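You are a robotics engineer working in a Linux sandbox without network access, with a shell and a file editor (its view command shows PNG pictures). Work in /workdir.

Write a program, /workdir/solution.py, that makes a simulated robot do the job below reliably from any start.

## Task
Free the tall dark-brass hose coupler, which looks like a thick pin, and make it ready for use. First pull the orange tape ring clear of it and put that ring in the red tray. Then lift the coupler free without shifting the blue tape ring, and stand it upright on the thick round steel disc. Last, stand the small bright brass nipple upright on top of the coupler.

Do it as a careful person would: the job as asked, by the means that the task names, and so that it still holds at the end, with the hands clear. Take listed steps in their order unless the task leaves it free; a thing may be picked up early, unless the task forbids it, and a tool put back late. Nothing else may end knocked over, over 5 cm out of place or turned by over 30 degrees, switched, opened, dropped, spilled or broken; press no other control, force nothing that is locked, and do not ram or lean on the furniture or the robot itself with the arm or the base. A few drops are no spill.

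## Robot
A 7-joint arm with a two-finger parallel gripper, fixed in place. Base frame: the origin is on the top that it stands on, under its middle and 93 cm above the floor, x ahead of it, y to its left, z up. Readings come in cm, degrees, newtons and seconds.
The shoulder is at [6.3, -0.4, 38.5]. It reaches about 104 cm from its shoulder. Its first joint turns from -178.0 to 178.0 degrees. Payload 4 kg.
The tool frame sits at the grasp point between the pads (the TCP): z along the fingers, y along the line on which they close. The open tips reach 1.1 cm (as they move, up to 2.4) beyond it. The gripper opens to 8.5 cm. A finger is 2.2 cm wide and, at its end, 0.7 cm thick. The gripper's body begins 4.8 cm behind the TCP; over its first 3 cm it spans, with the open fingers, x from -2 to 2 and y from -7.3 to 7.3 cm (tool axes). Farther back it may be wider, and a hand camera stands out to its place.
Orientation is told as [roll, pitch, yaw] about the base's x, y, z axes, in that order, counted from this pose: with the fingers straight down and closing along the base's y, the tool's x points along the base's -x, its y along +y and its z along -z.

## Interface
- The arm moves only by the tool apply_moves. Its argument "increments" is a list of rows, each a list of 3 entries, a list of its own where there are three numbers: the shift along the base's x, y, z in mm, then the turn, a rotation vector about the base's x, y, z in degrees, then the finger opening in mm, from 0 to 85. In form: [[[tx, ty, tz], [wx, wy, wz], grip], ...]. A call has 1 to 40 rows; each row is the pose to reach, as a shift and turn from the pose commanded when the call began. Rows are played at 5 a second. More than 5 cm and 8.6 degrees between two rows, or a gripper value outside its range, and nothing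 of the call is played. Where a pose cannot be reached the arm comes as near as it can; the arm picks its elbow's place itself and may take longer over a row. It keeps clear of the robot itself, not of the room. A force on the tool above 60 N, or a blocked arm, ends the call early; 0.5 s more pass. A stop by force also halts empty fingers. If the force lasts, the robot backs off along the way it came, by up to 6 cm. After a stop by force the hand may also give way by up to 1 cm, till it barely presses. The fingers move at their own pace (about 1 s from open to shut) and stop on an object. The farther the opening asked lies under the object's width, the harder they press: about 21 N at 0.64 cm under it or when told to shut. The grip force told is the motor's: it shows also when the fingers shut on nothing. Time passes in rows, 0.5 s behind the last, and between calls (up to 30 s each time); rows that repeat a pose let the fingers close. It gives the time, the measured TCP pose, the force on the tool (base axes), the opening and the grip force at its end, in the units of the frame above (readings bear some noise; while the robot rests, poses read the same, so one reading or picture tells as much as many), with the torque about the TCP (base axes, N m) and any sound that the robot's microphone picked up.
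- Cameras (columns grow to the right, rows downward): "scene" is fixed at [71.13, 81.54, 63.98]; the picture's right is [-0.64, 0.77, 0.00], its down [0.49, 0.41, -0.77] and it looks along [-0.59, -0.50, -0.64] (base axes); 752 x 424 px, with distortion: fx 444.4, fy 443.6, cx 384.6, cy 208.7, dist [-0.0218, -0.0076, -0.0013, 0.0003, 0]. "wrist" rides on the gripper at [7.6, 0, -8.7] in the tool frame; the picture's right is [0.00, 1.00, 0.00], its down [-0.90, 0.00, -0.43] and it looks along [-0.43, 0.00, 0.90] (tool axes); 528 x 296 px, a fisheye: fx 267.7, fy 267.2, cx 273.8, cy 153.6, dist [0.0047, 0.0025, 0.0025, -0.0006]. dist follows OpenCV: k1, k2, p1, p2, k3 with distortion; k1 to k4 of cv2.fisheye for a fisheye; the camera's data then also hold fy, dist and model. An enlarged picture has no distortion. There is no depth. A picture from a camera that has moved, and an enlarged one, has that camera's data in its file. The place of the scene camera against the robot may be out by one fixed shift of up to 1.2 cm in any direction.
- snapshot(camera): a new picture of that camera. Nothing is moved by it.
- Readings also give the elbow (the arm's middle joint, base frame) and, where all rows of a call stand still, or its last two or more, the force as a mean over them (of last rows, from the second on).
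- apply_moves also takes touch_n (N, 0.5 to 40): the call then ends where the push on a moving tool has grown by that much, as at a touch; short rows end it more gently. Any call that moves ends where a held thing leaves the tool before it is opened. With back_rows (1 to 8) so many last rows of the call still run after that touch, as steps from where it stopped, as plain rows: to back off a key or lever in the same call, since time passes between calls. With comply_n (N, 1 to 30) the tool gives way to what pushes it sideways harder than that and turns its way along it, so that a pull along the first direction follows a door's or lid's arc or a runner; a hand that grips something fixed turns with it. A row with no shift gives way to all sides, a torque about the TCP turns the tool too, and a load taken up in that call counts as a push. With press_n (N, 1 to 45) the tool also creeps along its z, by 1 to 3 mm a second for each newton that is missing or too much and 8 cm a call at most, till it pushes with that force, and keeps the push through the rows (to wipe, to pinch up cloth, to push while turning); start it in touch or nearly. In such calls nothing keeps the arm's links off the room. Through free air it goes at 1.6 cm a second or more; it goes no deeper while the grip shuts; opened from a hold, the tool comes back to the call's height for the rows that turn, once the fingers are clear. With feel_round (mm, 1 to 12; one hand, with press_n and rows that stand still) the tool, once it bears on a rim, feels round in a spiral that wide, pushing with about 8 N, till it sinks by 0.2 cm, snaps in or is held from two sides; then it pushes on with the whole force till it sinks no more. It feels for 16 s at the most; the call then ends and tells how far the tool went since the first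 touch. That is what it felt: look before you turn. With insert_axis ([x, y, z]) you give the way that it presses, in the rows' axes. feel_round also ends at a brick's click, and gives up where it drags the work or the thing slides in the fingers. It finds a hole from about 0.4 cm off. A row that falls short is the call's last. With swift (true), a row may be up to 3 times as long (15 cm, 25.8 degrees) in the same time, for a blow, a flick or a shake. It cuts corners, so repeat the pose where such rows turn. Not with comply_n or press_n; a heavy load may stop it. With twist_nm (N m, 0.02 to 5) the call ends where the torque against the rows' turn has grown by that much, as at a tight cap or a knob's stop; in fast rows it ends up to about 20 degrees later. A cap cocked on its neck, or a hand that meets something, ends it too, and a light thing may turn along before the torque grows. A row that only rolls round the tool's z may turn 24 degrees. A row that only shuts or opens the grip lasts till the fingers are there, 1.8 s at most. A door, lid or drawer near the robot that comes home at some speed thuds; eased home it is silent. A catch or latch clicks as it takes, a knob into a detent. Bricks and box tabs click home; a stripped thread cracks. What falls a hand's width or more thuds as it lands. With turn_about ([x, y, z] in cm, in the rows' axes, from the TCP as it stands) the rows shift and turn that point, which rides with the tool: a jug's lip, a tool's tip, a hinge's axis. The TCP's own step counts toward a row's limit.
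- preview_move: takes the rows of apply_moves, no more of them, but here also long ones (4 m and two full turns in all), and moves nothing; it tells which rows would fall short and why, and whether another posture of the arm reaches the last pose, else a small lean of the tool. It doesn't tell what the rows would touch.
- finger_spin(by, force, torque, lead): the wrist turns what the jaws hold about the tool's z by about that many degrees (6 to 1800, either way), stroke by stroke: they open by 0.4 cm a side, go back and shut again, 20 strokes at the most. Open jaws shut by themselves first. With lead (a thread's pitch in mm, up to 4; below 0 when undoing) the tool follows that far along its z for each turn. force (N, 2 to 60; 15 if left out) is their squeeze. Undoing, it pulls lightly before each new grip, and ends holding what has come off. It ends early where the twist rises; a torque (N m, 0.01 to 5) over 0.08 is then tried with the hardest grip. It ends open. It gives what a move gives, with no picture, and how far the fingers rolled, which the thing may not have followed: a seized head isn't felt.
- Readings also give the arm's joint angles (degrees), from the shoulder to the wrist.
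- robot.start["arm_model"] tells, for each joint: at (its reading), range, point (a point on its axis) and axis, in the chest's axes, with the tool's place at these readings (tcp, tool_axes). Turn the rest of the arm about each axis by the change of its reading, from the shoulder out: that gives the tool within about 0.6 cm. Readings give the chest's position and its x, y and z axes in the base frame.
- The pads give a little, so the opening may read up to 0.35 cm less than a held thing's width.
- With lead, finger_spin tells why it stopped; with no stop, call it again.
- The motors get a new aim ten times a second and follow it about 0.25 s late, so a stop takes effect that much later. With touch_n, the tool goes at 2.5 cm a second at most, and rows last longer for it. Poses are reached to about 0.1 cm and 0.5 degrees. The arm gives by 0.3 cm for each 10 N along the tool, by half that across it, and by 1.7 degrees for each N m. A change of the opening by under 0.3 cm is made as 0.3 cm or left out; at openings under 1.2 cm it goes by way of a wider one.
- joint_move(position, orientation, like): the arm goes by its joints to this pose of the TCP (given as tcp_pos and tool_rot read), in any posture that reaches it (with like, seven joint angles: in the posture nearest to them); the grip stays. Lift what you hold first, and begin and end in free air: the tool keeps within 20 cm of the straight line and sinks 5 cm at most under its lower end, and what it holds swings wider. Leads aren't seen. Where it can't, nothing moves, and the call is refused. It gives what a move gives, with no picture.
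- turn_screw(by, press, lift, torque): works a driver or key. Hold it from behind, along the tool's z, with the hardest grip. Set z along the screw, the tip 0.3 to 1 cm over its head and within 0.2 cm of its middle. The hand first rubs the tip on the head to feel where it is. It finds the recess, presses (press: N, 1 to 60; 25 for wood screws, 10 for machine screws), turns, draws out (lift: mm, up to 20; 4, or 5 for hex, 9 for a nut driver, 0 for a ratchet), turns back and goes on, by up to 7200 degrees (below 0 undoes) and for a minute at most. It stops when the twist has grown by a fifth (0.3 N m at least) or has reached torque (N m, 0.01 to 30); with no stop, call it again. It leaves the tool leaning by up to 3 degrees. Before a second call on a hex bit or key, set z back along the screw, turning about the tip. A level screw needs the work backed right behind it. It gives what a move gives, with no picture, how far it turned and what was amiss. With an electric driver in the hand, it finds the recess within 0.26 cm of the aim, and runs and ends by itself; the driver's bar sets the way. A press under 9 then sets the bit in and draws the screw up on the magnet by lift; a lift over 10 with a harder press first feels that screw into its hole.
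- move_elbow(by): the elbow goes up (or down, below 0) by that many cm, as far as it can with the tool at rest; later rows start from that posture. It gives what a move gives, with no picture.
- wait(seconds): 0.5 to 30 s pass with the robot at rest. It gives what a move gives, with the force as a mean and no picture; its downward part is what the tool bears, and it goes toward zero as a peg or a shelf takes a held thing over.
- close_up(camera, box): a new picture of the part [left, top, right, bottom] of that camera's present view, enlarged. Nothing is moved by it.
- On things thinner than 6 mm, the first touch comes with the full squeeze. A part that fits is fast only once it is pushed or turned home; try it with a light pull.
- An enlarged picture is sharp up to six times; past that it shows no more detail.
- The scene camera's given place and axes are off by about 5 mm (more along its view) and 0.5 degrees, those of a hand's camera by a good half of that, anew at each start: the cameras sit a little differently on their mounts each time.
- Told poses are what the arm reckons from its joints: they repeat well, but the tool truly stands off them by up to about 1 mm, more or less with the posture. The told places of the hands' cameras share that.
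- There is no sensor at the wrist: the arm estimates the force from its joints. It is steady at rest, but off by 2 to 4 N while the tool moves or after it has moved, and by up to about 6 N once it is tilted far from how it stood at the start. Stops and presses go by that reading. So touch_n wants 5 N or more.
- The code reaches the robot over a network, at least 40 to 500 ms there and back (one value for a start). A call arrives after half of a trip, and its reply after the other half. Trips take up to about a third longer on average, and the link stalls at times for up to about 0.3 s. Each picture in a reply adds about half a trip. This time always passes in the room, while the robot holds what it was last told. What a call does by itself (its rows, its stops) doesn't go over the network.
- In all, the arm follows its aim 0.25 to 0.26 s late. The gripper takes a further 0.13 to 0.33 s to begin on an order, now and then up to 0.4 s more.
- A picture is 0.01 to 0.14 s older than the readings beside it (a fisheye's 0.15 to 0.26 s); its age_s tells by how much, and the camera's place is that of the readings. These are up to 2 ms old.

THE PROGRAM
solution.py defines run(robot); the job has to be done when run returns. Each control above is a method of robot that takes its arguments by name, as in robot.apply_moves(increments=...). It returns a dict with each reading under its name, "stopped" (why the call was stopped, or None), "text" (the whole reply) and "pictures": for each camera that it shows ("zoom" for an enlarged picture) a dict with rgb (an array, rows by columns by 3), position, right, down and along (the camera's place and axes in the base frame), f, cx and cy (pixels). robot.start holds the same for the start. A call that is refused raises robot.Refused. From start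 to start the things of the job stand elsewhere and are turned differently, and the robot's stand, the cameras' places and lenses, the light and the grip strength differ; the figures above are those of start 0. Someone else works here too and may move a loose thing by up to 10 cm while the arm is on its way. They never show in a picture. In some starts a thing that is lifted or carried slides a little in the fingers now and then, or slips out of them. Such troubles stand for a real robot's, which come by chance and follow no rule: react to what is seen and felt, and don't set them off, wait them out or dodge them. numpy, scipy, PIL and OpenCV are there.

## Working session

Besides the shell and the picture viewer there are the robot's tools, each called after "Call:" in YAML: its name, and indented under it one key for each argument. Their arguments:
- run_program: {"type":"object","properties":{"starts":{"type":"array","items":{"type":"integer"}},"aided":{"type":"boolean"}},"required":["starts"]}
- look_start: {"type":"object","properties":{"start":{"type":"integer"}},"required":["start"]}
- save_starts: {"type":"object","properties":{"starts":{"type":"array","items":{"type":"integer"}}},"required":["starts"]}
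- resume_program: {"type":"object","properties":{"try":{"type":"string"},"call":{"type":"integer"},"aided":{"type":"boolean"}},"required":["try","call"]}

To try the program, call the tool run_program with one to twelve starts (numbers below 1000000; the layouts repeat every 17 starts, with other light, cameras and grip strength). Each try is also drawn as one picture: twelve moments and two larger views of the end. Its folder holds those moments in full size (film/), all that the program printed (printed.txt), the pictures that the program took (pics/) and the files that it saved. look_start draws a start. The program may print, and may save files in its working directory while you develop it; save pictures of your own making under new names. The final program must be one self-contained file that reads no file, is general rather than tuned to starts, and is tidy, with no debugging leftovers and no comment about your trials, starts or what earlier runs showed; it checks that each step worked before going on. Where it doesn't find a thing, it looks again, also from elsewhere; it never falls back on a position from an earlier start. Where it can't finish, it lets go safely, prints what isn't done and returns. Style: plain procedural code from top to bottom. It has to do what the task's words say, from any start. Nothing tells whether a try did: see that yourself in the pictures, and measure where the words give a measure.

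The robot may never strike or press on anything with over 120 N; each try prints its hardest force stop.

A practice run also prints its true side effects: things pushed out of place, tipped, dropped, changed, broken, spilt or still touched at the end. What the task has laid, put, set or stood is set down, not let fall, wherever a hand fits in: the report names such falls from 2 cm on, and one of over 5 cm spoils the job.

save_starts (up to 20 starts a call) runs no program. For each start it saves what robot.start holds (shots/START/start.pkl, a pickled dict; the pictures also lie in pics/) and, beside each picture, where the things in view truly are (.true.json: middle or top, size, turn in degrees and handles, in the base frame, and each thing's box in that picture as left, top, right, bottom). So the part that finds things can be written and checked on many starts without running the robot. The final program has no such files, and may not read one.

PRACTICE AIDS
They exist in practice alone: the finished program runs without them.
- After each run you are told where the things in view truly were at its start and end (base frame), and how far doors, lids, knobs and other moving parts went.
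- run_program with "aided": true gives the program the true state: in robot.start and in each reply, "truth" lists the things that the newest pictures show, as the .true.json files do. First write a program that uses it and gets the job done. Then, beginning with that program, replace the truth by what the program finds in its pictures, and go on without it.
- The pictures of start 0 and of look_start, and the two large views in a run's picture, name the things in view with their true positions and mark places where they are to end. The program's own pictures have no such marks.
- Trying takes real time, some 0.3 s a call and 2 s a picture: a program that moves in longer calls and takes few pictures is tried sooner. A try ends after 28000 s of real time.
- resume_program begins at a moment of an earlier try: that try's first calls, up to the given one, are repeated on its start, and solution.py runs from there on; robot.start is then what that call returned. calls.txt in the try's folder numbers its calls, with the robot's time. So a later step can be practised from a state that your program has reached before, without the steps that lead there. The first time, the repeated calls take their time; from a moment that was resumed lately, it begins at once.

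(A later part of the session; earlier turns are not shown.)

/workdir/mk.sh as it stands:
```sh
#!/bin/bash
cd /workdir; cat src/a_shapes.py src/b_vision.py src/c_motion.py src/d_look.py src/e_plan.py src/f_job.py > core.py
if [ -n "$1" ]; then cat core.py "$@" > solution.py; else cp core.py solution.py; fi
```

View /workdir/sheet_019_start218.png

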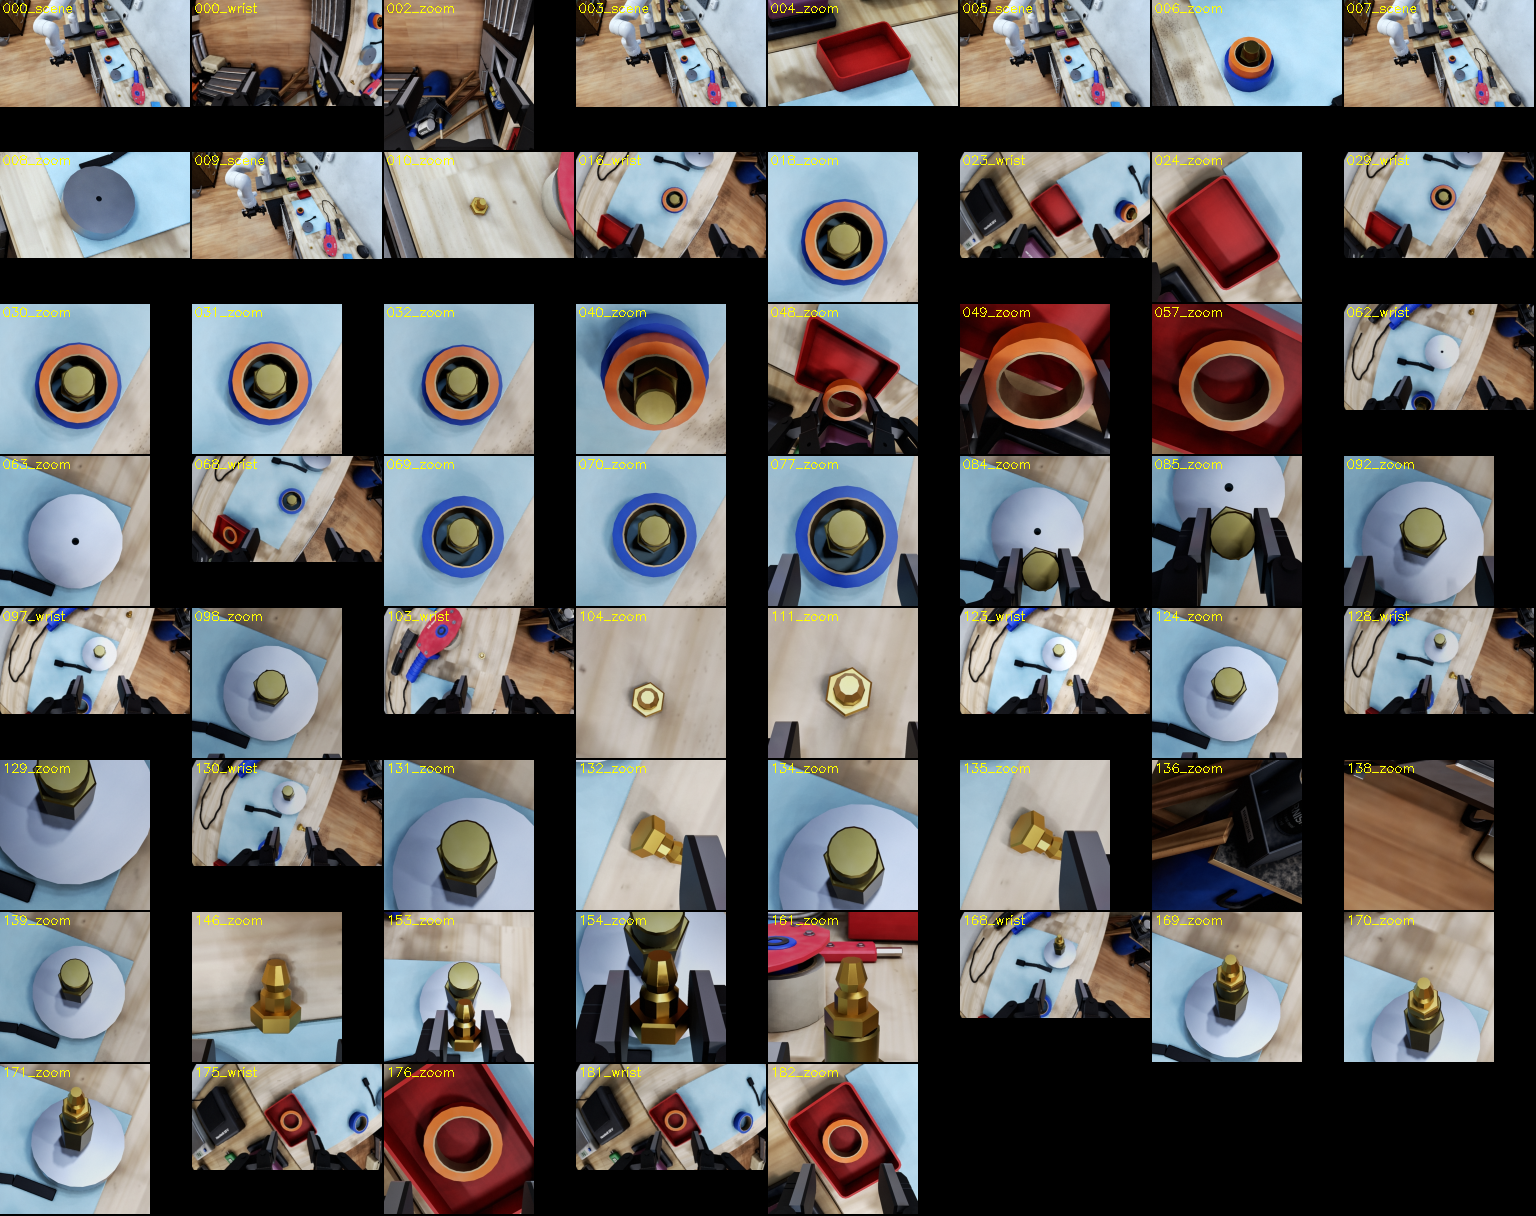

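View /workdir/sheet_019_start210.png

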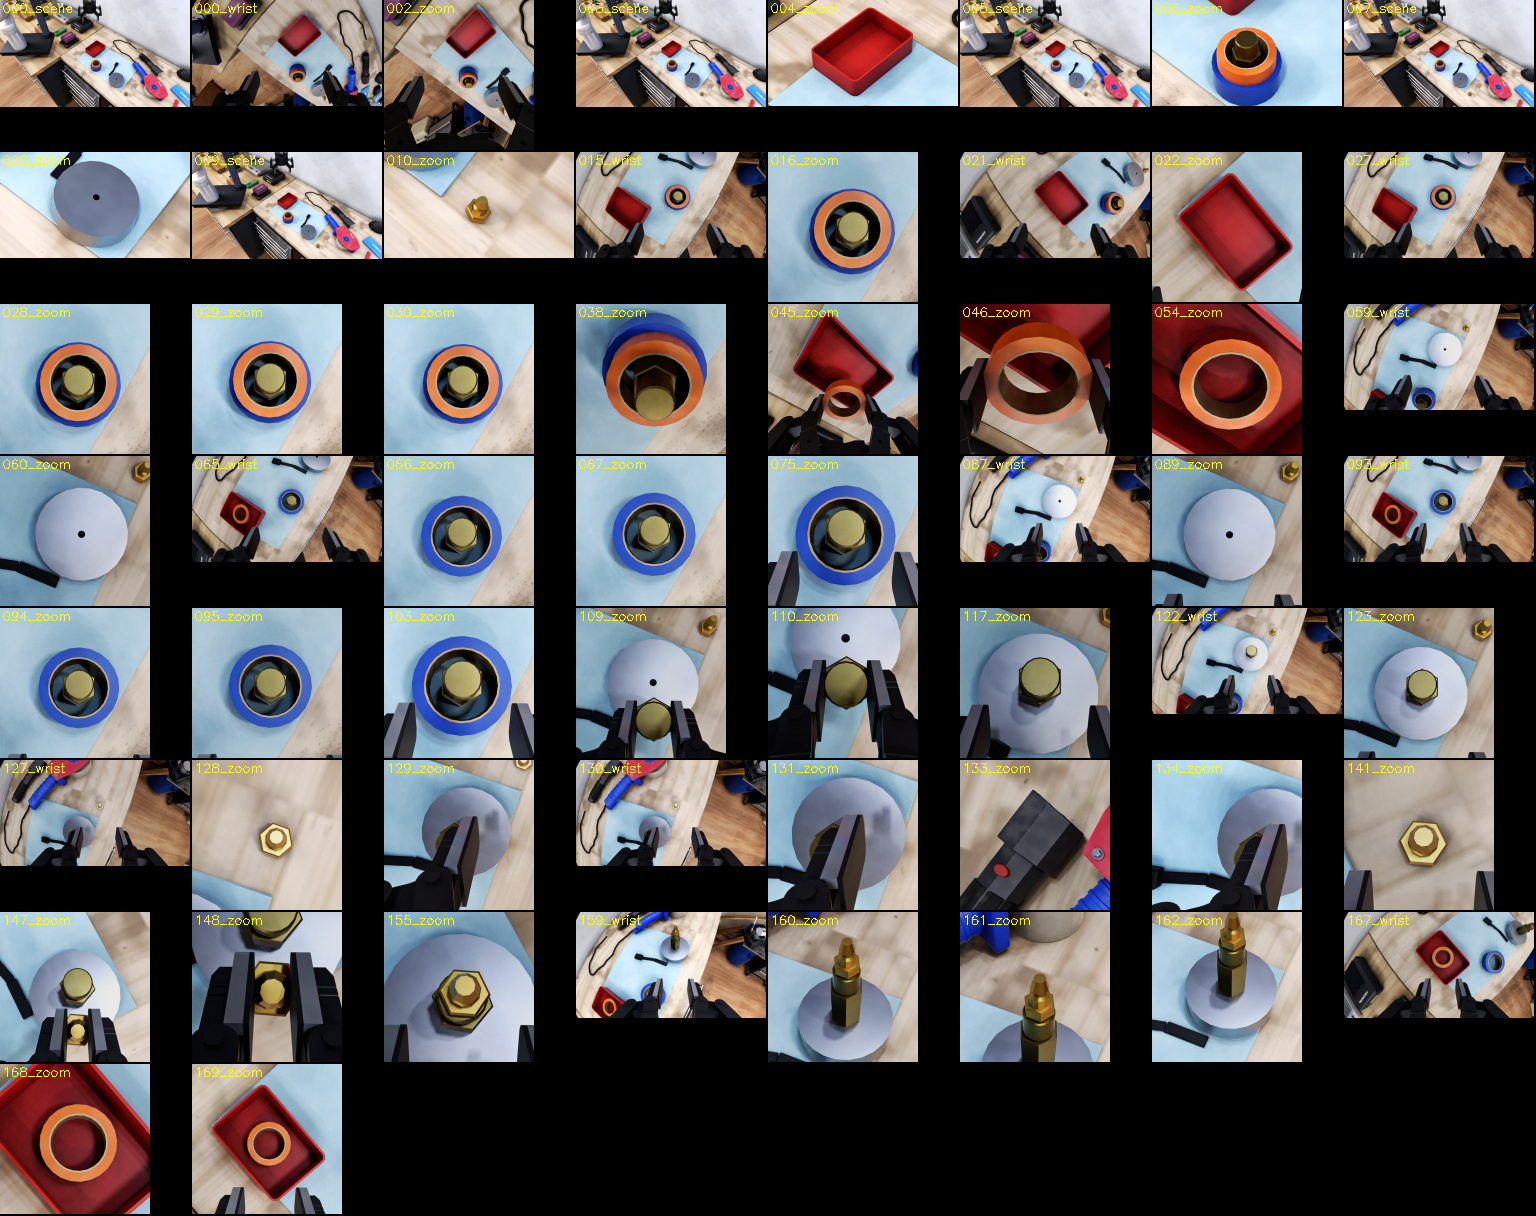

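View /workdir/sheet_019_start211.png

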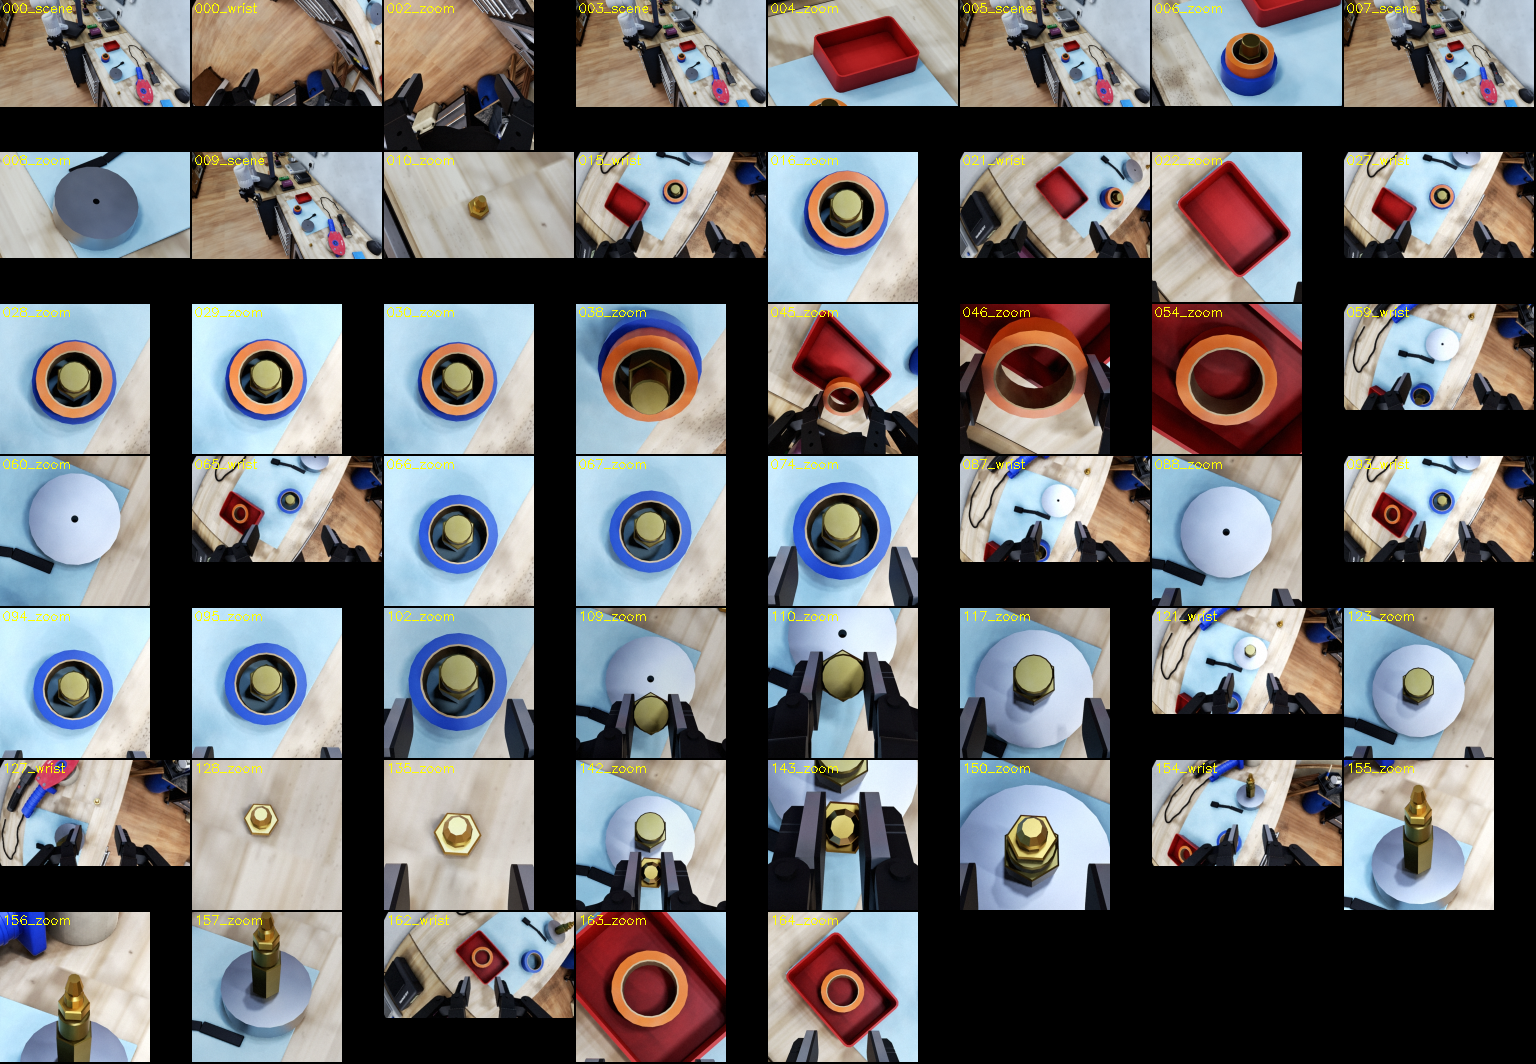

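View /workdir/sheet_019_start212.png

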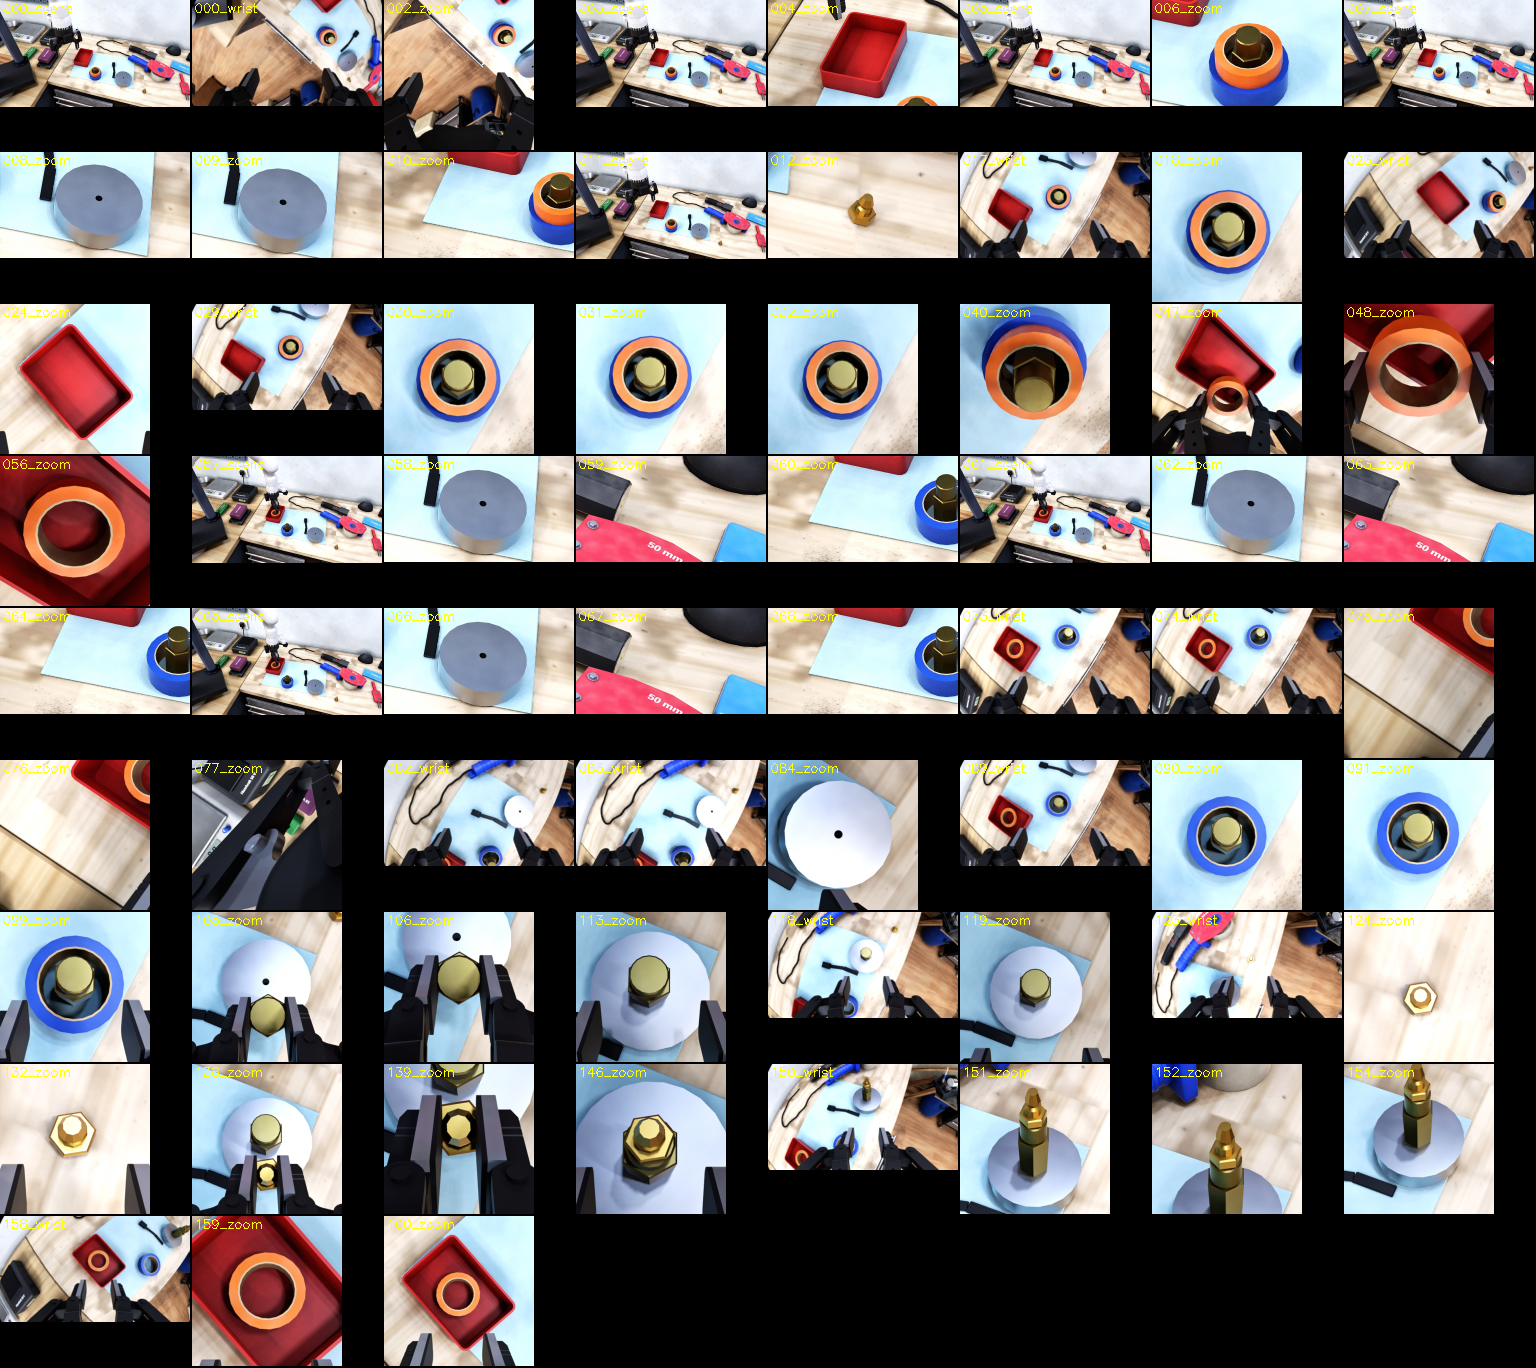

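View /workdir/sheet_019_start220.png

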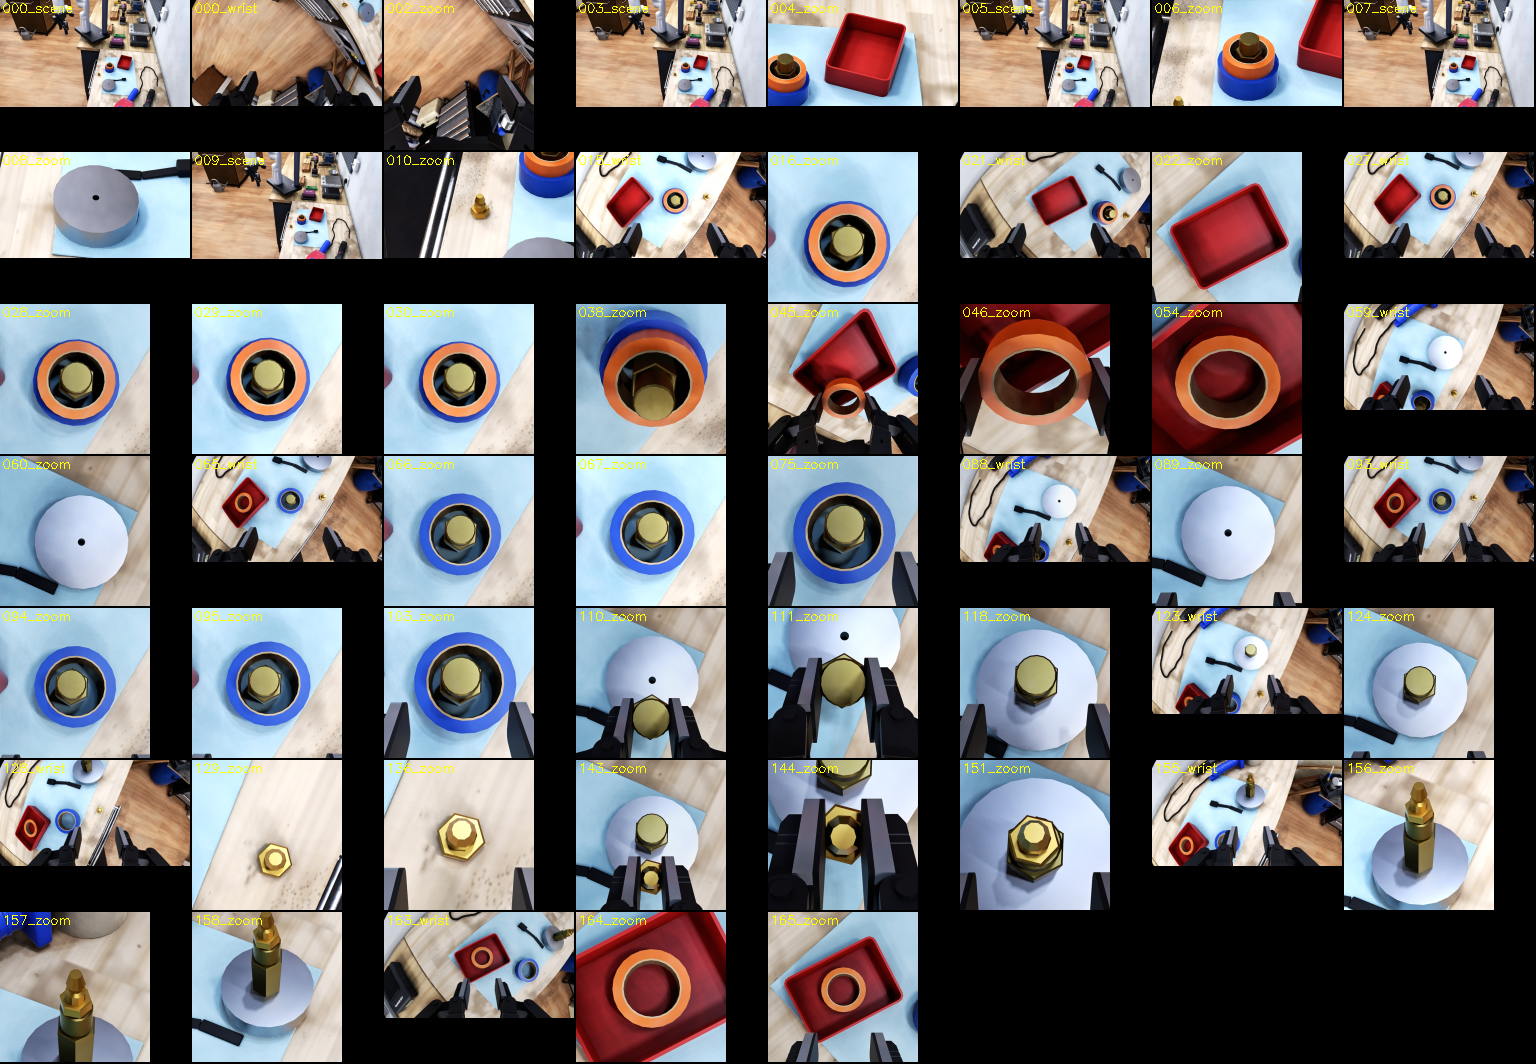

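```bash
cd /workdir && sed -n 60,80p runs/019_start210/calls.txt | tr '\n' ';'; echo; sed -n 60,80p runs/019_start211/calls.txt | tr '\n' ';'; echo; cat harness.py; cat lc.sh; ./mk.sh harness.py
```

```text
60 107.4 s apply_moves;61 108.8 s wait;62 109.1 s close_up;63 113.0 s apply_moves;64 115.5 s apply_moves;65 117.5 s apply_moves;66 119.8 s apply_moves;67 122.9 s apply_moves;68 124.2 s wait;69 126.5 s apply_moves;70 127.8 s apply_moves;71 129.1 s wait;72 129.5 s snapshot;73 130.0 s close_up;74 132.7 s apply_moves;75 133.9 s apply_moves;76 135.3 s wait;77 135.6 s snapshot;78 136.2 s close_up;79 137.0 s close_up;80 139.7 s preview_move;
60 86.0 s apply_moves;61 87.1 s wait;62 87.2 s close_up;63 90.6 s apply_moves;64 92.6 s apply_moves;65 94.9 s apply_moves;66 97.1 s apply_moves;67 99.8 s apply_moves;68 100.9 s wait;69 103.7 s apply_moves;70 104.6 s apply_moves;71 105.7 s wait;72 105.7 s snapshot;73 105.8 s close_up;74 107.9 s apply_moves;75 108.9 s apply_moves;76 109.9 s wait;77 110.0 s snapshot;78 110.1 s close_up;79 110.6 s close_up;80 113.2 s preview_move;


# ================================================================ development harness
import pickle as _pk, time as _tm, traceback as _tb
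_N={'ring':'orange insul','blue ring':'blue insul','tray':'red sorting','disc':'flange','coupler':'hose coupler','nipple':'nipple'}
_H=dict(t=0,truth={},rec=[],pic=None,job=None,n=0,log=open('log.txt','w'))
def _log(*a):
    print(f"[{_H['n']:3d} {_H['t']:6.1f}]",*a,file=_H['log'],flush=True)
def _r(v,n=2): return np.round(np.asarray(v,float),n).tolist()
class _Robot:
    def __init__(s,r): s.r=r; s.start=r.start; s.Refused=r.Refused; s._see(r.start)
    def _see(s,o):
        _H['t']=o.get('t',_H['t'])
        if o.get('pictures'):
            _H['truth']={n:t for t in o.get('truth',[]) for n,k in _N.items() if k in t['name']}
    def __getattr__(s,k):
        def f(**kw):
            o=getattr(s.r,k)(**kw);_H['n']+=1;s._see(o)
            if k=='preview_move' and 'short by' in o['text']: _log('   preview',o['text'][:200])
            if k=='apply_moves':
                if o['stopped'] or 'out of reach' in o['text'] or 'sound' in o['text'] or 'hear' in o['text']:
                    _log('   STOP',o['stopped'],o['tcp_pos'],o['grip_width'],o['ft_force'],[l for l in o['text'].split('\n') if 'reach' in l or 'sound' in l or 'hear' in l])
                _H['last']=o
            return o
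        return f
def _err(name,pose):
    t=_H['truth'].get(name)
    if not t: return ''
    return f"err {_r(middle(name,pose)-t['centre'])} true {t['centre']} tilt {t['tilt']}"
def _keep(kind,job,name,guess,pose,q,**kw):
    pic=_H['pic']
    if pic is None: return
    p={k:v for k,v in pic.items() if k not in('cache','rgb')};p['png']=cv2.imencode('.png',pic['rgb'])[1]
    _H['rec'].append(dict(kind=kind,n=_H['n'],name=name,guess=guess,pose=pose,q=q,pic=p,things=dict(job['things']),tool=job['tool'],width=job['width'],truth=dict(_H['truth']),held=job['held'],**kw))
_picture=picture
def picture(job,camera,centre=None,reach=None):
    _H['pic']=_picture(job,camera,centre,reach)
    if centre is None: _log('snapshot',camera);_keep('view',job,None,None,None,0,camera=camera,shoulder=job['shoulder'])
    return _H['pic']
_measure=measure
def measure(job,camera,name,pose,margin,fallen=False):
    t0=_tm.process_time();p,q=_measure(job,camera,name,pose,margin,fallen)
    _log('measure',camera,name,f'q={q:.2f}','OK ' if q>SURE else 'NO ',_r(p[0]),f'tilt {tilt(p):.0f}',_err(name,p),f'({_tm.process_time()-t0:.1f}s)')
    _keep('measure',job,name,pose,p,q,margin=margin,camera=camera,fallen=fallen);return p,q
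_accept=accept
def accept(job,name,pose,q):
    if job['held'] and job['held'][0]==name:
        _log('in hand',name,f'q={q:.2f}','shift',_r((middle(name,pose)-middle(name,job['things'][name]))@job['tool'][1]),f'tilt {tilt(pose):.1f}',_err(name,pose))
        _keep('hold',job,name,job['things'][name],pose,q)
    return _accept(job,name,pose,q)
def _wrap(fn,show):
    f=globals()[fn]
    def g(job,*a,**k):
        t0=_tm.process_time();_H['job']=job;r=f(job,*a,**k);_log(fn,show(job,a,r),f'({_tm.process_time()-t0:.1f}s)');return r
    globals()[fn]=g
_wrap('calibrate',lambda j,a,r:(r,_r(j['camera error'])))
_wrap('travel',lambda j,a,r:(bool(r),_r(j['stance'],1),'j',_r(_H['last']['joint angles'],0)))
_wrap('set_grip',lambda j,a,r:(a[0],j['width'],_H['last']['finger_force'],_r(j['stance'],2)))
_wrap('plan_pick',lambda j,a,r:(a[0],len(a[1]),round(a[2]),r and {k:_r(v,1) for k,v in r.items() if k in('stance','depth','aside','width','lean')}))
_wrap('pick',lambda j,a,r:(a[0],r))
_wrap('lower',lambda j,a,r:(bool(r),'dz',_r(j['stance'][2]-a[0][2])))
_wrap('place',lambda j,a,r:(a[1],r))
_wrap('put_aside',lambda j,a,r:'')
_wrap('straighten',lambda j,a,r:_r(j['joints'],0))
_wrap('find',lambda j,a,r:(a[0],r))
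_wrap('transfer',lambda j,a,r:(a,r,'done',sorted(j['done']),'='*30))
_run=run
def run(robot):
    try: _run(_Robot(robot))
    except Exception: _log(_tb.format_exc());print(_tb.format_exc()[-600:])
    _pk.dump(_H['rec'],open('rec.pkl','wb'))
#!/bin/bash
for r in "$@"; do echo "#### $r"; grep "plan_pick\|STOP\|transfer\|lower (F\|DROP\|travel (F\|pick (.*False\|find (.*False\|place (.*False\|Trace\|Error\| OK .*tilt \([1-9][0-9]\+\|[5-9]\)\b" /workdir/runs/$r/log.txt | grep -v "changed by as much\|plan_pick.*None" | sed "s/measure //; s/true \[/T[/; s/, /,/g; s/=\{10,\}//; s/ ([0-9.]*s)$//; s/'//g; s/the commanded pose is now the measured one//; s/width: /w/; s/depth: /d/; s/aside: /a/; s/stance: //; s/stopped in //; s/plan_pick/pp/; s/done,//; s/^\[ *\([0-9]*\) *[0-9.]*\]/\1/"| cut -c1-${W:-120}; done
```

Call:
run_program:
  starts: [210,211,220]
  aided: true

```text
start 210: the program ran to its end; ended at 219 s after 121 calls; force stops 0; side effects: none; picture: runs/020_start210/film.png
truly, at the start (base frame, cm): nineteen millimetre orange insulating tape middle [19.8, 55.2, 4.2], turned -45.0 degrees; red sorting tray middle [2.8, 55.2, 2.1], turned -45.0 degrees; hose coupler middle [19.8, 55.2, 3.8], turned -45.0 degrees; steel flange middle [31.4, 68.2, 1.7], turned -45.0 degrees; hose nipple middle [40.7, 73.0, 1.5], turned -44.0 degrees; thirty millimetre blue insulating tape middle [19.8, 55.2, 1.8], turned -45.0 degrees; battery pack middle [-8.1, 32.9, 4.6], turned 45.0 degrees; repair mat middle [16.2, 63.6, 0.2], turned -43.0 degrees; battery holder middle [-8.1, 32.9, 1.0], turned 45.0 degrees; strap buckle middle [22.0, 67.6, 1.0], turned -35.0 degrees; black cable middle [3.2, 79.8, 0.5]; battery charger middle [-29.0, 43.1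, 3.0], turned 45.0 degrees; first bench drawer middle [10.9, 56.3, -14.0], slid to 0.0 (shut 0.0, open 39.7)
truly, at the end (base frame, cm): nineteen millimetre orange insulating tape middle [2.8, 55.2, 1.7], turned -38.0 degrees; red sorting tray middle [2.8, 55.2, 2.1], turned -45.0 degrees; hose coupler middle [31.5, 68.4, 6.6], turned -51.0 degrees; steel flange middle [31.4, 68.3, 1.7], turned -45.0 degrees; hose nipple middle [31.5, 68.5, 11.6], turned -44.0 degrees; thirty millimetre blue insulating tape middle [19.8, 55.2, 1.8], turned -45.0 degrees; battery pack middle [-8.1, 32.9, 4.6], turned 45.0 degrees; battery holder middle [-8.1, 32.9, 1.0], turned 45.0 degrees; repair mat middle [16.2, 63.6, 0.2], turned -43.0 degrees; strap buckle middle [22.0, 67.6, 1.0], turned -35.0 degrees; black cable middle [3.2, 79.8, 0.5]; battery charger middle [-29.0, 43.1, 3.0], turned 45.0 degrees; first bench drawer middle [10.9, 56.3, -14.0], slid to 0.0 (shut 0.0, open 39.7); moisture meter middle [-21.7, 23.1, 1.2], turned 135.0 degrees
truly, parts that move: first bench drawer slides from 0 (shut) to 397 (open) mm: 0 at the start, 0 to 0 on the way, 0 at the end; second bench drawer slides from 0 (shut) to 397 (open) mm: 0 at the start, 0 to 0 on the way, 0 at the end; moisture meter switch turns from 0 (shut) to 50 (open) degrees: -0 at the start, -0 to -0 on the way, -0 at the end; third bench drawer slides from 0 (shut) to 397 (open) mm: 0 at the start, 0 to 0 on the way, 0 at the end

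start 211: the program ran to its end; ended at 178 s after 119 calls; force stops 0; side effects: none; picture: runs/020_start211/film.png
truly, at the start (base frame, cm): nineteen millimetre orange insulating tape middle [19.8, 55.2, 4.2], turned -45.0 degrees; red sorting tray middle [2.8, 55.2, 2.1], turned -45.0 degrees; hose coupler middle [19.8, 55.2, 3.8], turned -45.0 degrees; steel flange middle [31.5, 68.2, 1.7], turned -45.0 degrees; hose nipple middle [44.7, 74.8, 1.5], turned -90.0 degrees; thirty millimetre blue insulating tape middle [19.8, 55.2, 1.8], turned -45.0 degrees
truly, at the end (base frame, cm): nineteen millimetre orange insulating tape middle [2.8, 55.1, 1.7], turned -32.0 degrees; red sorting tray middle [2.8, 55.2, 2.1], turned -45.0 degrees; hose coupler middle [31.5, 68.2, 6.6], turned -51.0 degrees; steel flange middle [31.5, 68.2, 1.7], turned -45.0 degrees; hose nipple middle [31.8, 68.1, 11.6], turned -83.0 degrees; thirty millimetre blue insulating tape middle [19.8, 55.2, 1.8], turned -45.0 degrees; battery pack middle [-8.1, 32.9, 4.6], turned 45.0 degrees; battery holder middle [-8.1, 32.9, 1.0], turned 45.0 degrees; repair mat middle [16.3, 63.6, 0.2], turned -43.0 degrees; strap buckle middle [22.1, 67.6, 1.0], turned -35.0 degrees; spot lamp switch middle [-30.7, 57.5, 37.8], turned to 50.0 degrees (shut 0.0, open 50.0); black cable middle [3.2, 79.8, 0.5]; battery charger middle [-29.0, 43.1, 3.0], turned 45.0 degrees; first bench drawer middle [10.9, 56.3, -14.0], slid to 0.0 (shut 0.0, open 39.7); moisture meter middle [-21.7, 23.1, 1.2], turned 135.0 degrees
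truly, parts that move: first bench drawer slides from 0 (shut) to 397 (open) mm: 0 at the start, 0 to 0 on the way, 0 at the end; second bench drawer slides from 0 (shut) to 397 (open) mm: 0 at the start, 0 to 0 on the way, 0 at the end; spot lamp switch turns from 0 (shut) to 50 (open) degrees: 50 at the start, 50 to 50 on the way, 50 at the end; moisture meter switch turns from 0 (shut) to 50 (open) degrees: -0 at the start, -0 to -0 on the way, -0 at the end; third bench drawer slides from 0 (shut) to 397 (open) mm: 0 at the start, 0 to 0 on the way, 0 at the end

start 220: the program ran to its end; ended at 239 s after 138 calls; force stops 0; side effects: none; picture: runs/020_start220/film.png
truly, at the start (base frame, cm): nineteen millimetre orange insulating tape middle [16.3, 51.6, 4.2], turned -45.0 degrees; red sorting tray middle [1.5, 54.1, 2.1], turned 32.0 degrees; hose coupler middle [16.3, 51.6, 3.8], turned -45.0 degrees; steel flange middle [27.9, 64.7, 1.7], turned -45.0 degrees; hose nipple middle [26.7, 51.2, 1.5], turned 83.0 degrees; thirty millimetre blue insulating tape middle [16.3, 51.6, 1.8], turned -45.0 degrees
truly, at the end (base frame, cm): nineteen millimetre orange insulating tape middle [1.4, 54.2, 1.7], turned -34.0 degrees; red sorting tray middle [1.5, 54.1, 2.1], turned 32.0 degrees; hose coupler middle [27.9, 64.8, 6.6], turned -51.0 degrees; steel flange middle [27.9, 64.7, 1.7], turned -45.0 degrees; hose nipple middle [27.9, 64.9, 11.6], turned 95.0 degrees; thirty millimetre blue insulating tape middle [16.3, 51.6, 1.8], turned -45.0 degrees; repair mat middle [12.7, 60.1, 0.2], turned -43.0 degrees; battery pack middle [-11.7, 29.3, 4.6], turned 45.0 degrees; strap buckle middle [18.5, 64.1, 1.0], turned -35.0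 degrees; battery holder middle [-11.7, 29.3, 1.0], turned 45.0 degrees; black cable middle [-0.3, 76.2, 0.5]; spot lamp switch middle [-34.2, 54.0, 37.8], turned to 50.0 degrees (shut 0.0, open 50.0); first bench drawer middle [7.4, 52.7, -14.0], slid to 0.0 (shut 0.0, open 39.7); battery charger middle [-32.5, 39.6, 3.0], turned 45.0 degrees
truly, parts that move: first bench drawer slides from 0 (shut) to 397 (open) mm: 0 at the start, 0 to 0 on the way, 0 at the end; second bench drawer slides from 0 (shut) to 397 (open) mm: 0 at the start, 0 to 0 on the way, 0 at the end; spot lamp switch turns from 0 (shut) to 50 (open) degrees: 50 at the start, 50 to 50 on the way, 50 at the end; moisture meter switch turns from 0 (shut) to 50 (open) degrees: -0 at the start, -0 to -0 on the way, -0 at the end; third bench drawer slides from 0 (shut) to 397 (open) mm: 0 at the start, 0 to 0 on the way, 0 at the end
```

```bash
cd /workdir && ./mk.sh && cmp solution.py good_019.py && echo same; grep -n "coupler\|STOP\|set_grip" runs/020_start220/log.txt | sed -n 1,40p | cut -c1-330; echo; grep "set_grip\|in hand" runs/020_start21[01]/log.txt | cut -c1-200
```

```text
same
1:[  1    1.4] set_grip (8.5, 8.53, 0.1, [39.79, 26.45, 33.82, 180.0, 0.1]) (0.0s)
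24:[ 27   32.3] measure wrist coupler q=0.87 OK  [16.13, 51.56, 0.15] tilt 0 err [-0.17, -0.04, -0.15] true [16.3, 51.6, 3.8] tilt 0 (0.5s)
26:[ 29   41.9] set_grip (8.5, 8.53, 0.1, [14.88, 45.66, 20.04, 79.46, 25.1]) (0.0s)
29:[ 35   52.3] set_grip (5.2, 6.28, 36.0, [16.15, 51.58, 5.53, 79.2, -0.1]) (0.0s)
35:[ 41   71.2]    STOP stopped in row 8: the force on the tool changed by as much as was asked; the commanded pose now lies on the row's line, as far along as the tool got [1.41, 54.13, 2.97] 6.15 [0.1, -1.3, 0.2] []
38:[ 42   73.3] set_grip (8.5, 8.53, 0.2, [1.41, 54.13, 2.96, 85.5, 0.2]) (0.0s)
48:[ 55   90.8] measure wrist coupler q=0.86 OK  [16.1, 51.57, 0.11] tilt 0 err [-0.2, -0.03, -0.19] true [16.3, 51.6, 3.8] tilt 0 (0.3s)
49:[ 55   90.8] find ('coupler', True) (0.3s)
51:[ 57   90.8] plan_pick ('coupler', 1, 0, {'width': 2.4, 'depth': 1.0, 'aside': 0.0, 'stance': [15.9, 50.8, 7.9, 79.2, 35.0], 'lean': 35.0}) (1.5s)
52:[ 58   96.6] set_grip (4.6, 4.64, 0.0, [15.01, 45.59, 19.9, 79.36, 24.8]) (0.0s)
54:[ 62  100.9] measure wrist coupler q=0.83 OK  [16.15, 51.58, 0.16] tilt 0 err [-0.15, -0.02, -0.14] true [16.3, 51.6, 3.8] tilt 0 (0.3s)
55:[ 64  107.1] set_grip (1.2, 2.39, 38.9, [16.04, 50.79, 8.0, 79.27, 35.0]) (0.0s)
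56:[ 64  107.1] pick ('coupler', True) (0.3s)
59:[ 68  116.9] in hand coupler q=0.81 shift [0.01, -0.03, -0.07] tilt 0.6 err [-0.09, -0.05, -0.17] true [26.7, 61.3, 8.2] tilt 1
61:[ 70  123.3]    STOP stopped in row 9: the force on the tool changed by as much as was asked; the commanded pose now lies on the row's line, as far along as the tool got [27.54, 63.97, 10.75] 2.39 [-1.2, 0.4, 2.0] []
64:[ 71  125.5] set_grip (4.6, 4.6, 0.0, [27.58, 63.94, 10.75, 71.96, 35.1]) (0.0s)
65:[ 74  129.7] measure wrist coupler q=0.82 OK  [27.77, 64.73, 2.94] tilt 0 err [-0.13, -0.07, -0.16] true [27.9, 64.8, 6.6] tilt 0 (0.2s)
66:[ 74  129.7] transfer (('coupler', 'disc'), True, 'done', ['coupler', 'ring'], '==============================') (3.4s)
70:[ 79  134.4] measure wrist coupler q=0.81 OK  [27.73, 64.77, 2.91] tilt 0 err [-0.17, -0.03, -0.19] true [27.9, 64.8, 6.6] tilt 0 (0.3s)
71:[ 79  134.4] find ('coupler', True) (0.4s)
77:[ 86  146.0] set_grip (3.4, 3.4, 0.0, [24.45, 47.11, 20.0, 69.52, 24.7]) (0.0s)
80:[ 92  158.6] set_grip (0.19999999999999996, 1.36, 39.1, [26.31, 50.42, 3.76, 68.53, 34.9]) (0.0s)
82:[ 93  161.6]    STOP stopped in row 3: the held thing left the tool; the commanded pose is now the measured one [26.31, 51.41, 8.07] 0.21 [-1.6, -3.0, 0.6] []
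84:[ 93  161.6] place ('coupler', False) (0.2s)
85:[ 94  163.8] set_grip (3.4, 3.4, 0.0, [26.32, 51.41, 8.07, 68.97, 35.2]) (0.0s)
86:[ 96  168.0] transfer (('nipple', 'coupler'), True, 'done', ['coupler', 'ring'], '==============================') (3.9s)
90:[101  173.1] measure wrist coupler q=0.81 OK  [27.76, 64.77, 2.89] tilt 0 err [-0.14, -0.03, -0.21] true [27.9, 64.8, 6.6] tilt 0 (0.4s)
91:[101  173.1] find ('coupler', True) (0.4s)
97:[108  183.5] set_grip (3.4, 3.4, 0.1, [24.43, 46.58, 19.97, 68.78, 24.8]) (0.0s)
100:[114  195.7] set_grip (0.19999999999999996, 1.36, 38.6, [26.48, 50.26, 3.72, 68.46, 34.6]) (0.0s)
103:[117  205.8] measure wrist coupler q=0.84 OK  [27.76, 64.76, 2.9] tilt 0 err [-0.14, -0.04, -0.2] true [27.9, 64.8, 6.6] tilt 0 (0.3s)
106:[120  212.4]    STOP stopped in row 8: the force on the tool changed by as much as was asked; the commanded pose now lies on the row's line, as far along as the tool got [27.57, 63.88, 13.92] 1.32 [0.0, -1.1, 2.7] []
108:[120  212.4] place ('coupler', True) (0.8s)
109:[121  214.5] set_grip (3.4, 3.4, 0.1, [27.56, 63.87, 13.9, 71.6, 35.8]) (0.0s)
111:[124  218.8] transfer (('nipple', 'coupler'), True, 'done', ['coupler', 'nipple', 'ring'], '==============================') (4.1s)
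115:[129  223.9] measure wrist coupler q=0.78 OK  [27.76, 64.86, 2.86] tilt 0 err [-0.14, 0.06, -0.24] true [27.9, 64.8, 6.6] tilt 0 (0.5s)

runs/020_start210/log.txt:[  1    1.5] set_grip (8.5, 8.53, 0.0, [1.83, 52.12, 28.67, 180.1, 0.0]) (0.0s)
runs/020_start210/log.txt:[ 29   46.9] set_grip (8.5, 8.53, 0.0, [18.34, 49.5, 20.04, 76.4, 25.1]) (0.0s)
runs/020_start210/log.txt:[ 35   58.0] set_grip (5.2, 6.25, 33.4, [19.75, 55.25, 5.67, 77.0, 0.1]) (0.0s)
runs/020_start210/log.txt:[ 39   70.4] in hand ring q=0.88 shift [0.02, -0.02, -0.08] tilt 0.3 err [-0.04, 0.1, 0.16] true [2.4, 51.7, 6.1] tilt 0
runs/020_start210/log.txt:[ 42   80.5] set_grip (8.5, 8.53, 0.1, [2.79, 55.29, 3.08, 83.9, 0.1]) (0.0s)
runs/020_start210/log.txt:[ 58  104.6] set_grip (4.6, 4.6, 0.0, [18.32, 49.47, 19.97, 76.67, 24.8]) (0.0s)
runs/020_start210/log.txt:[ 64  115.6] set_grip (1.2, 2.4, 37.5, [19.54, 54.48, 8.09, 76.8, 35.1]) (0.0s)
runs/020_start210/log.txt:[ 68  125.8] in hand coupler q=0.79 shift [-0.02, -0.04, -0.03] tilt 0.4 err [-0.02, 0.03, 0.07] true [30.2, 65.0, 8.1] tilt 1
runs/020_start210/log.txt:[ 71  134.9] set_grip (4.6, 4.6, 0.0, [31.16, 67.74, 10.9, 70.1, 35.0]) (0.0s)
runs/020_start210/log.txt:[ 91  159.6] set_grip (3.4, 3.4, 0.1, [37.97, 67.75, 20.01, 64.86, 25.3]) (0.0s)
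runs/020_start210/log.txt:[ 97  172.8] set_grip (0.19999999999999996, 1.35, 37.5, [41.01, 72.24, 3.76, 109.53, 35.5]) (0.0s)
runs/020_start210/log.txt:[101  183.1] in hand nipple q=0.66 shift [-0.03, -0.03, 0.0] tilt 0.8 err [-0.02, 0.07, 0.05] true [32.7, 65.1, 13.0] tilt 1
runs/020_start210/log.txt:[104  192.5] set_grip (3.4, 3.45, 0.0, [31.82, 67.75, 13.87, 109.93, 35.0]) (0.0s)
runs/020_start211/log.txt:[  1    1.4] set_grip (8.5, 8.53, 0.0, [43.84, 31.97, 25.28, 180.0, -0.0]) (0.0s)
runs/020_start211/log.txt:[ 29   36.3] set_grip (8.5, 8.53, 0.1, [18.34, 49.1, 19.97, 76.11, 25.3]) (0.0s)
runs/020_start211/log.txt:[ 35   45.2] set_grip (5.2, 6.2, 21.8, [19.81, 55.04, 5.61, 76.6, -0.3]) (0.0s)
runs/020_start211/log.txt:[ 39   57.3] in hand ring q=0.90 shift [0.03, 0.05, -0.01] tilt 0.4 err [0.11, -0.07, 0.02] true [2.5, 51.6, 5.7] tilt 0
runs/020_start211/log.txt:[ 42   65.5] set_grip (8.5, 8.53, 0.1, [2.81, 55.03, 3.05, 83.8, 0.4]) (0.0s)
runs/020_start211/log.txt:[ 58   84.5] set_grip (4.6, 4.65, 0.1, [18.48, 49.17, 19.97, 76.23, 24.8]) (0.0s)
runs/020_start211/log.txt:[ 64   93.6] set_grip (1.2, 2.39, 24.9, [19.64, 54.26, 8.04, 75.94, 35.2]) (0.0s)
runs/020_start211/log.txt:[ 68  102.9] in hand coupler q=0.75 shift [-0.0, 0.06, -0.03] tilt 1.1 err [0.02, -0.1, -0.05] true [30.3, 64.8, 8.0] tilt 1
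runs/020_start211/log.txt:[ 71  110.3] set_grip (4.6, 4.59, 0.1, [31.16, 67.3, 10.82, 69.84, 36.0]) (0.0s)
runs/020_start211/log.txt:[ 86  125.4] set_grip (3.4, 3.41, 0.0, [41.69, 68.08, 19.98, 62.73, 25.1]) (0.0s)
runs/020_start211/log.txt:[ 92  136.1] set_grip (0.19999999999999996, 1.36, 24.4, [44.37, 73.94, 3.74, 62.57, 35.1]) (0.0s)
runs/020_start211/log.txt:[ 96  148.2] in hand nipple q=0.66 shift [0.01, 0.06, 0.02] tilt 1.2 err [0.06, -0.12, 0.01] true [30.3, 64.9, 12.9] tilt 1
runs/020_start211/log.txt:[ 99  155.6] set_grip (3.4, 3.44, 0.0, [31.24, 67.28, 13.8, 69.96, 35.8]) (0.0s)
```

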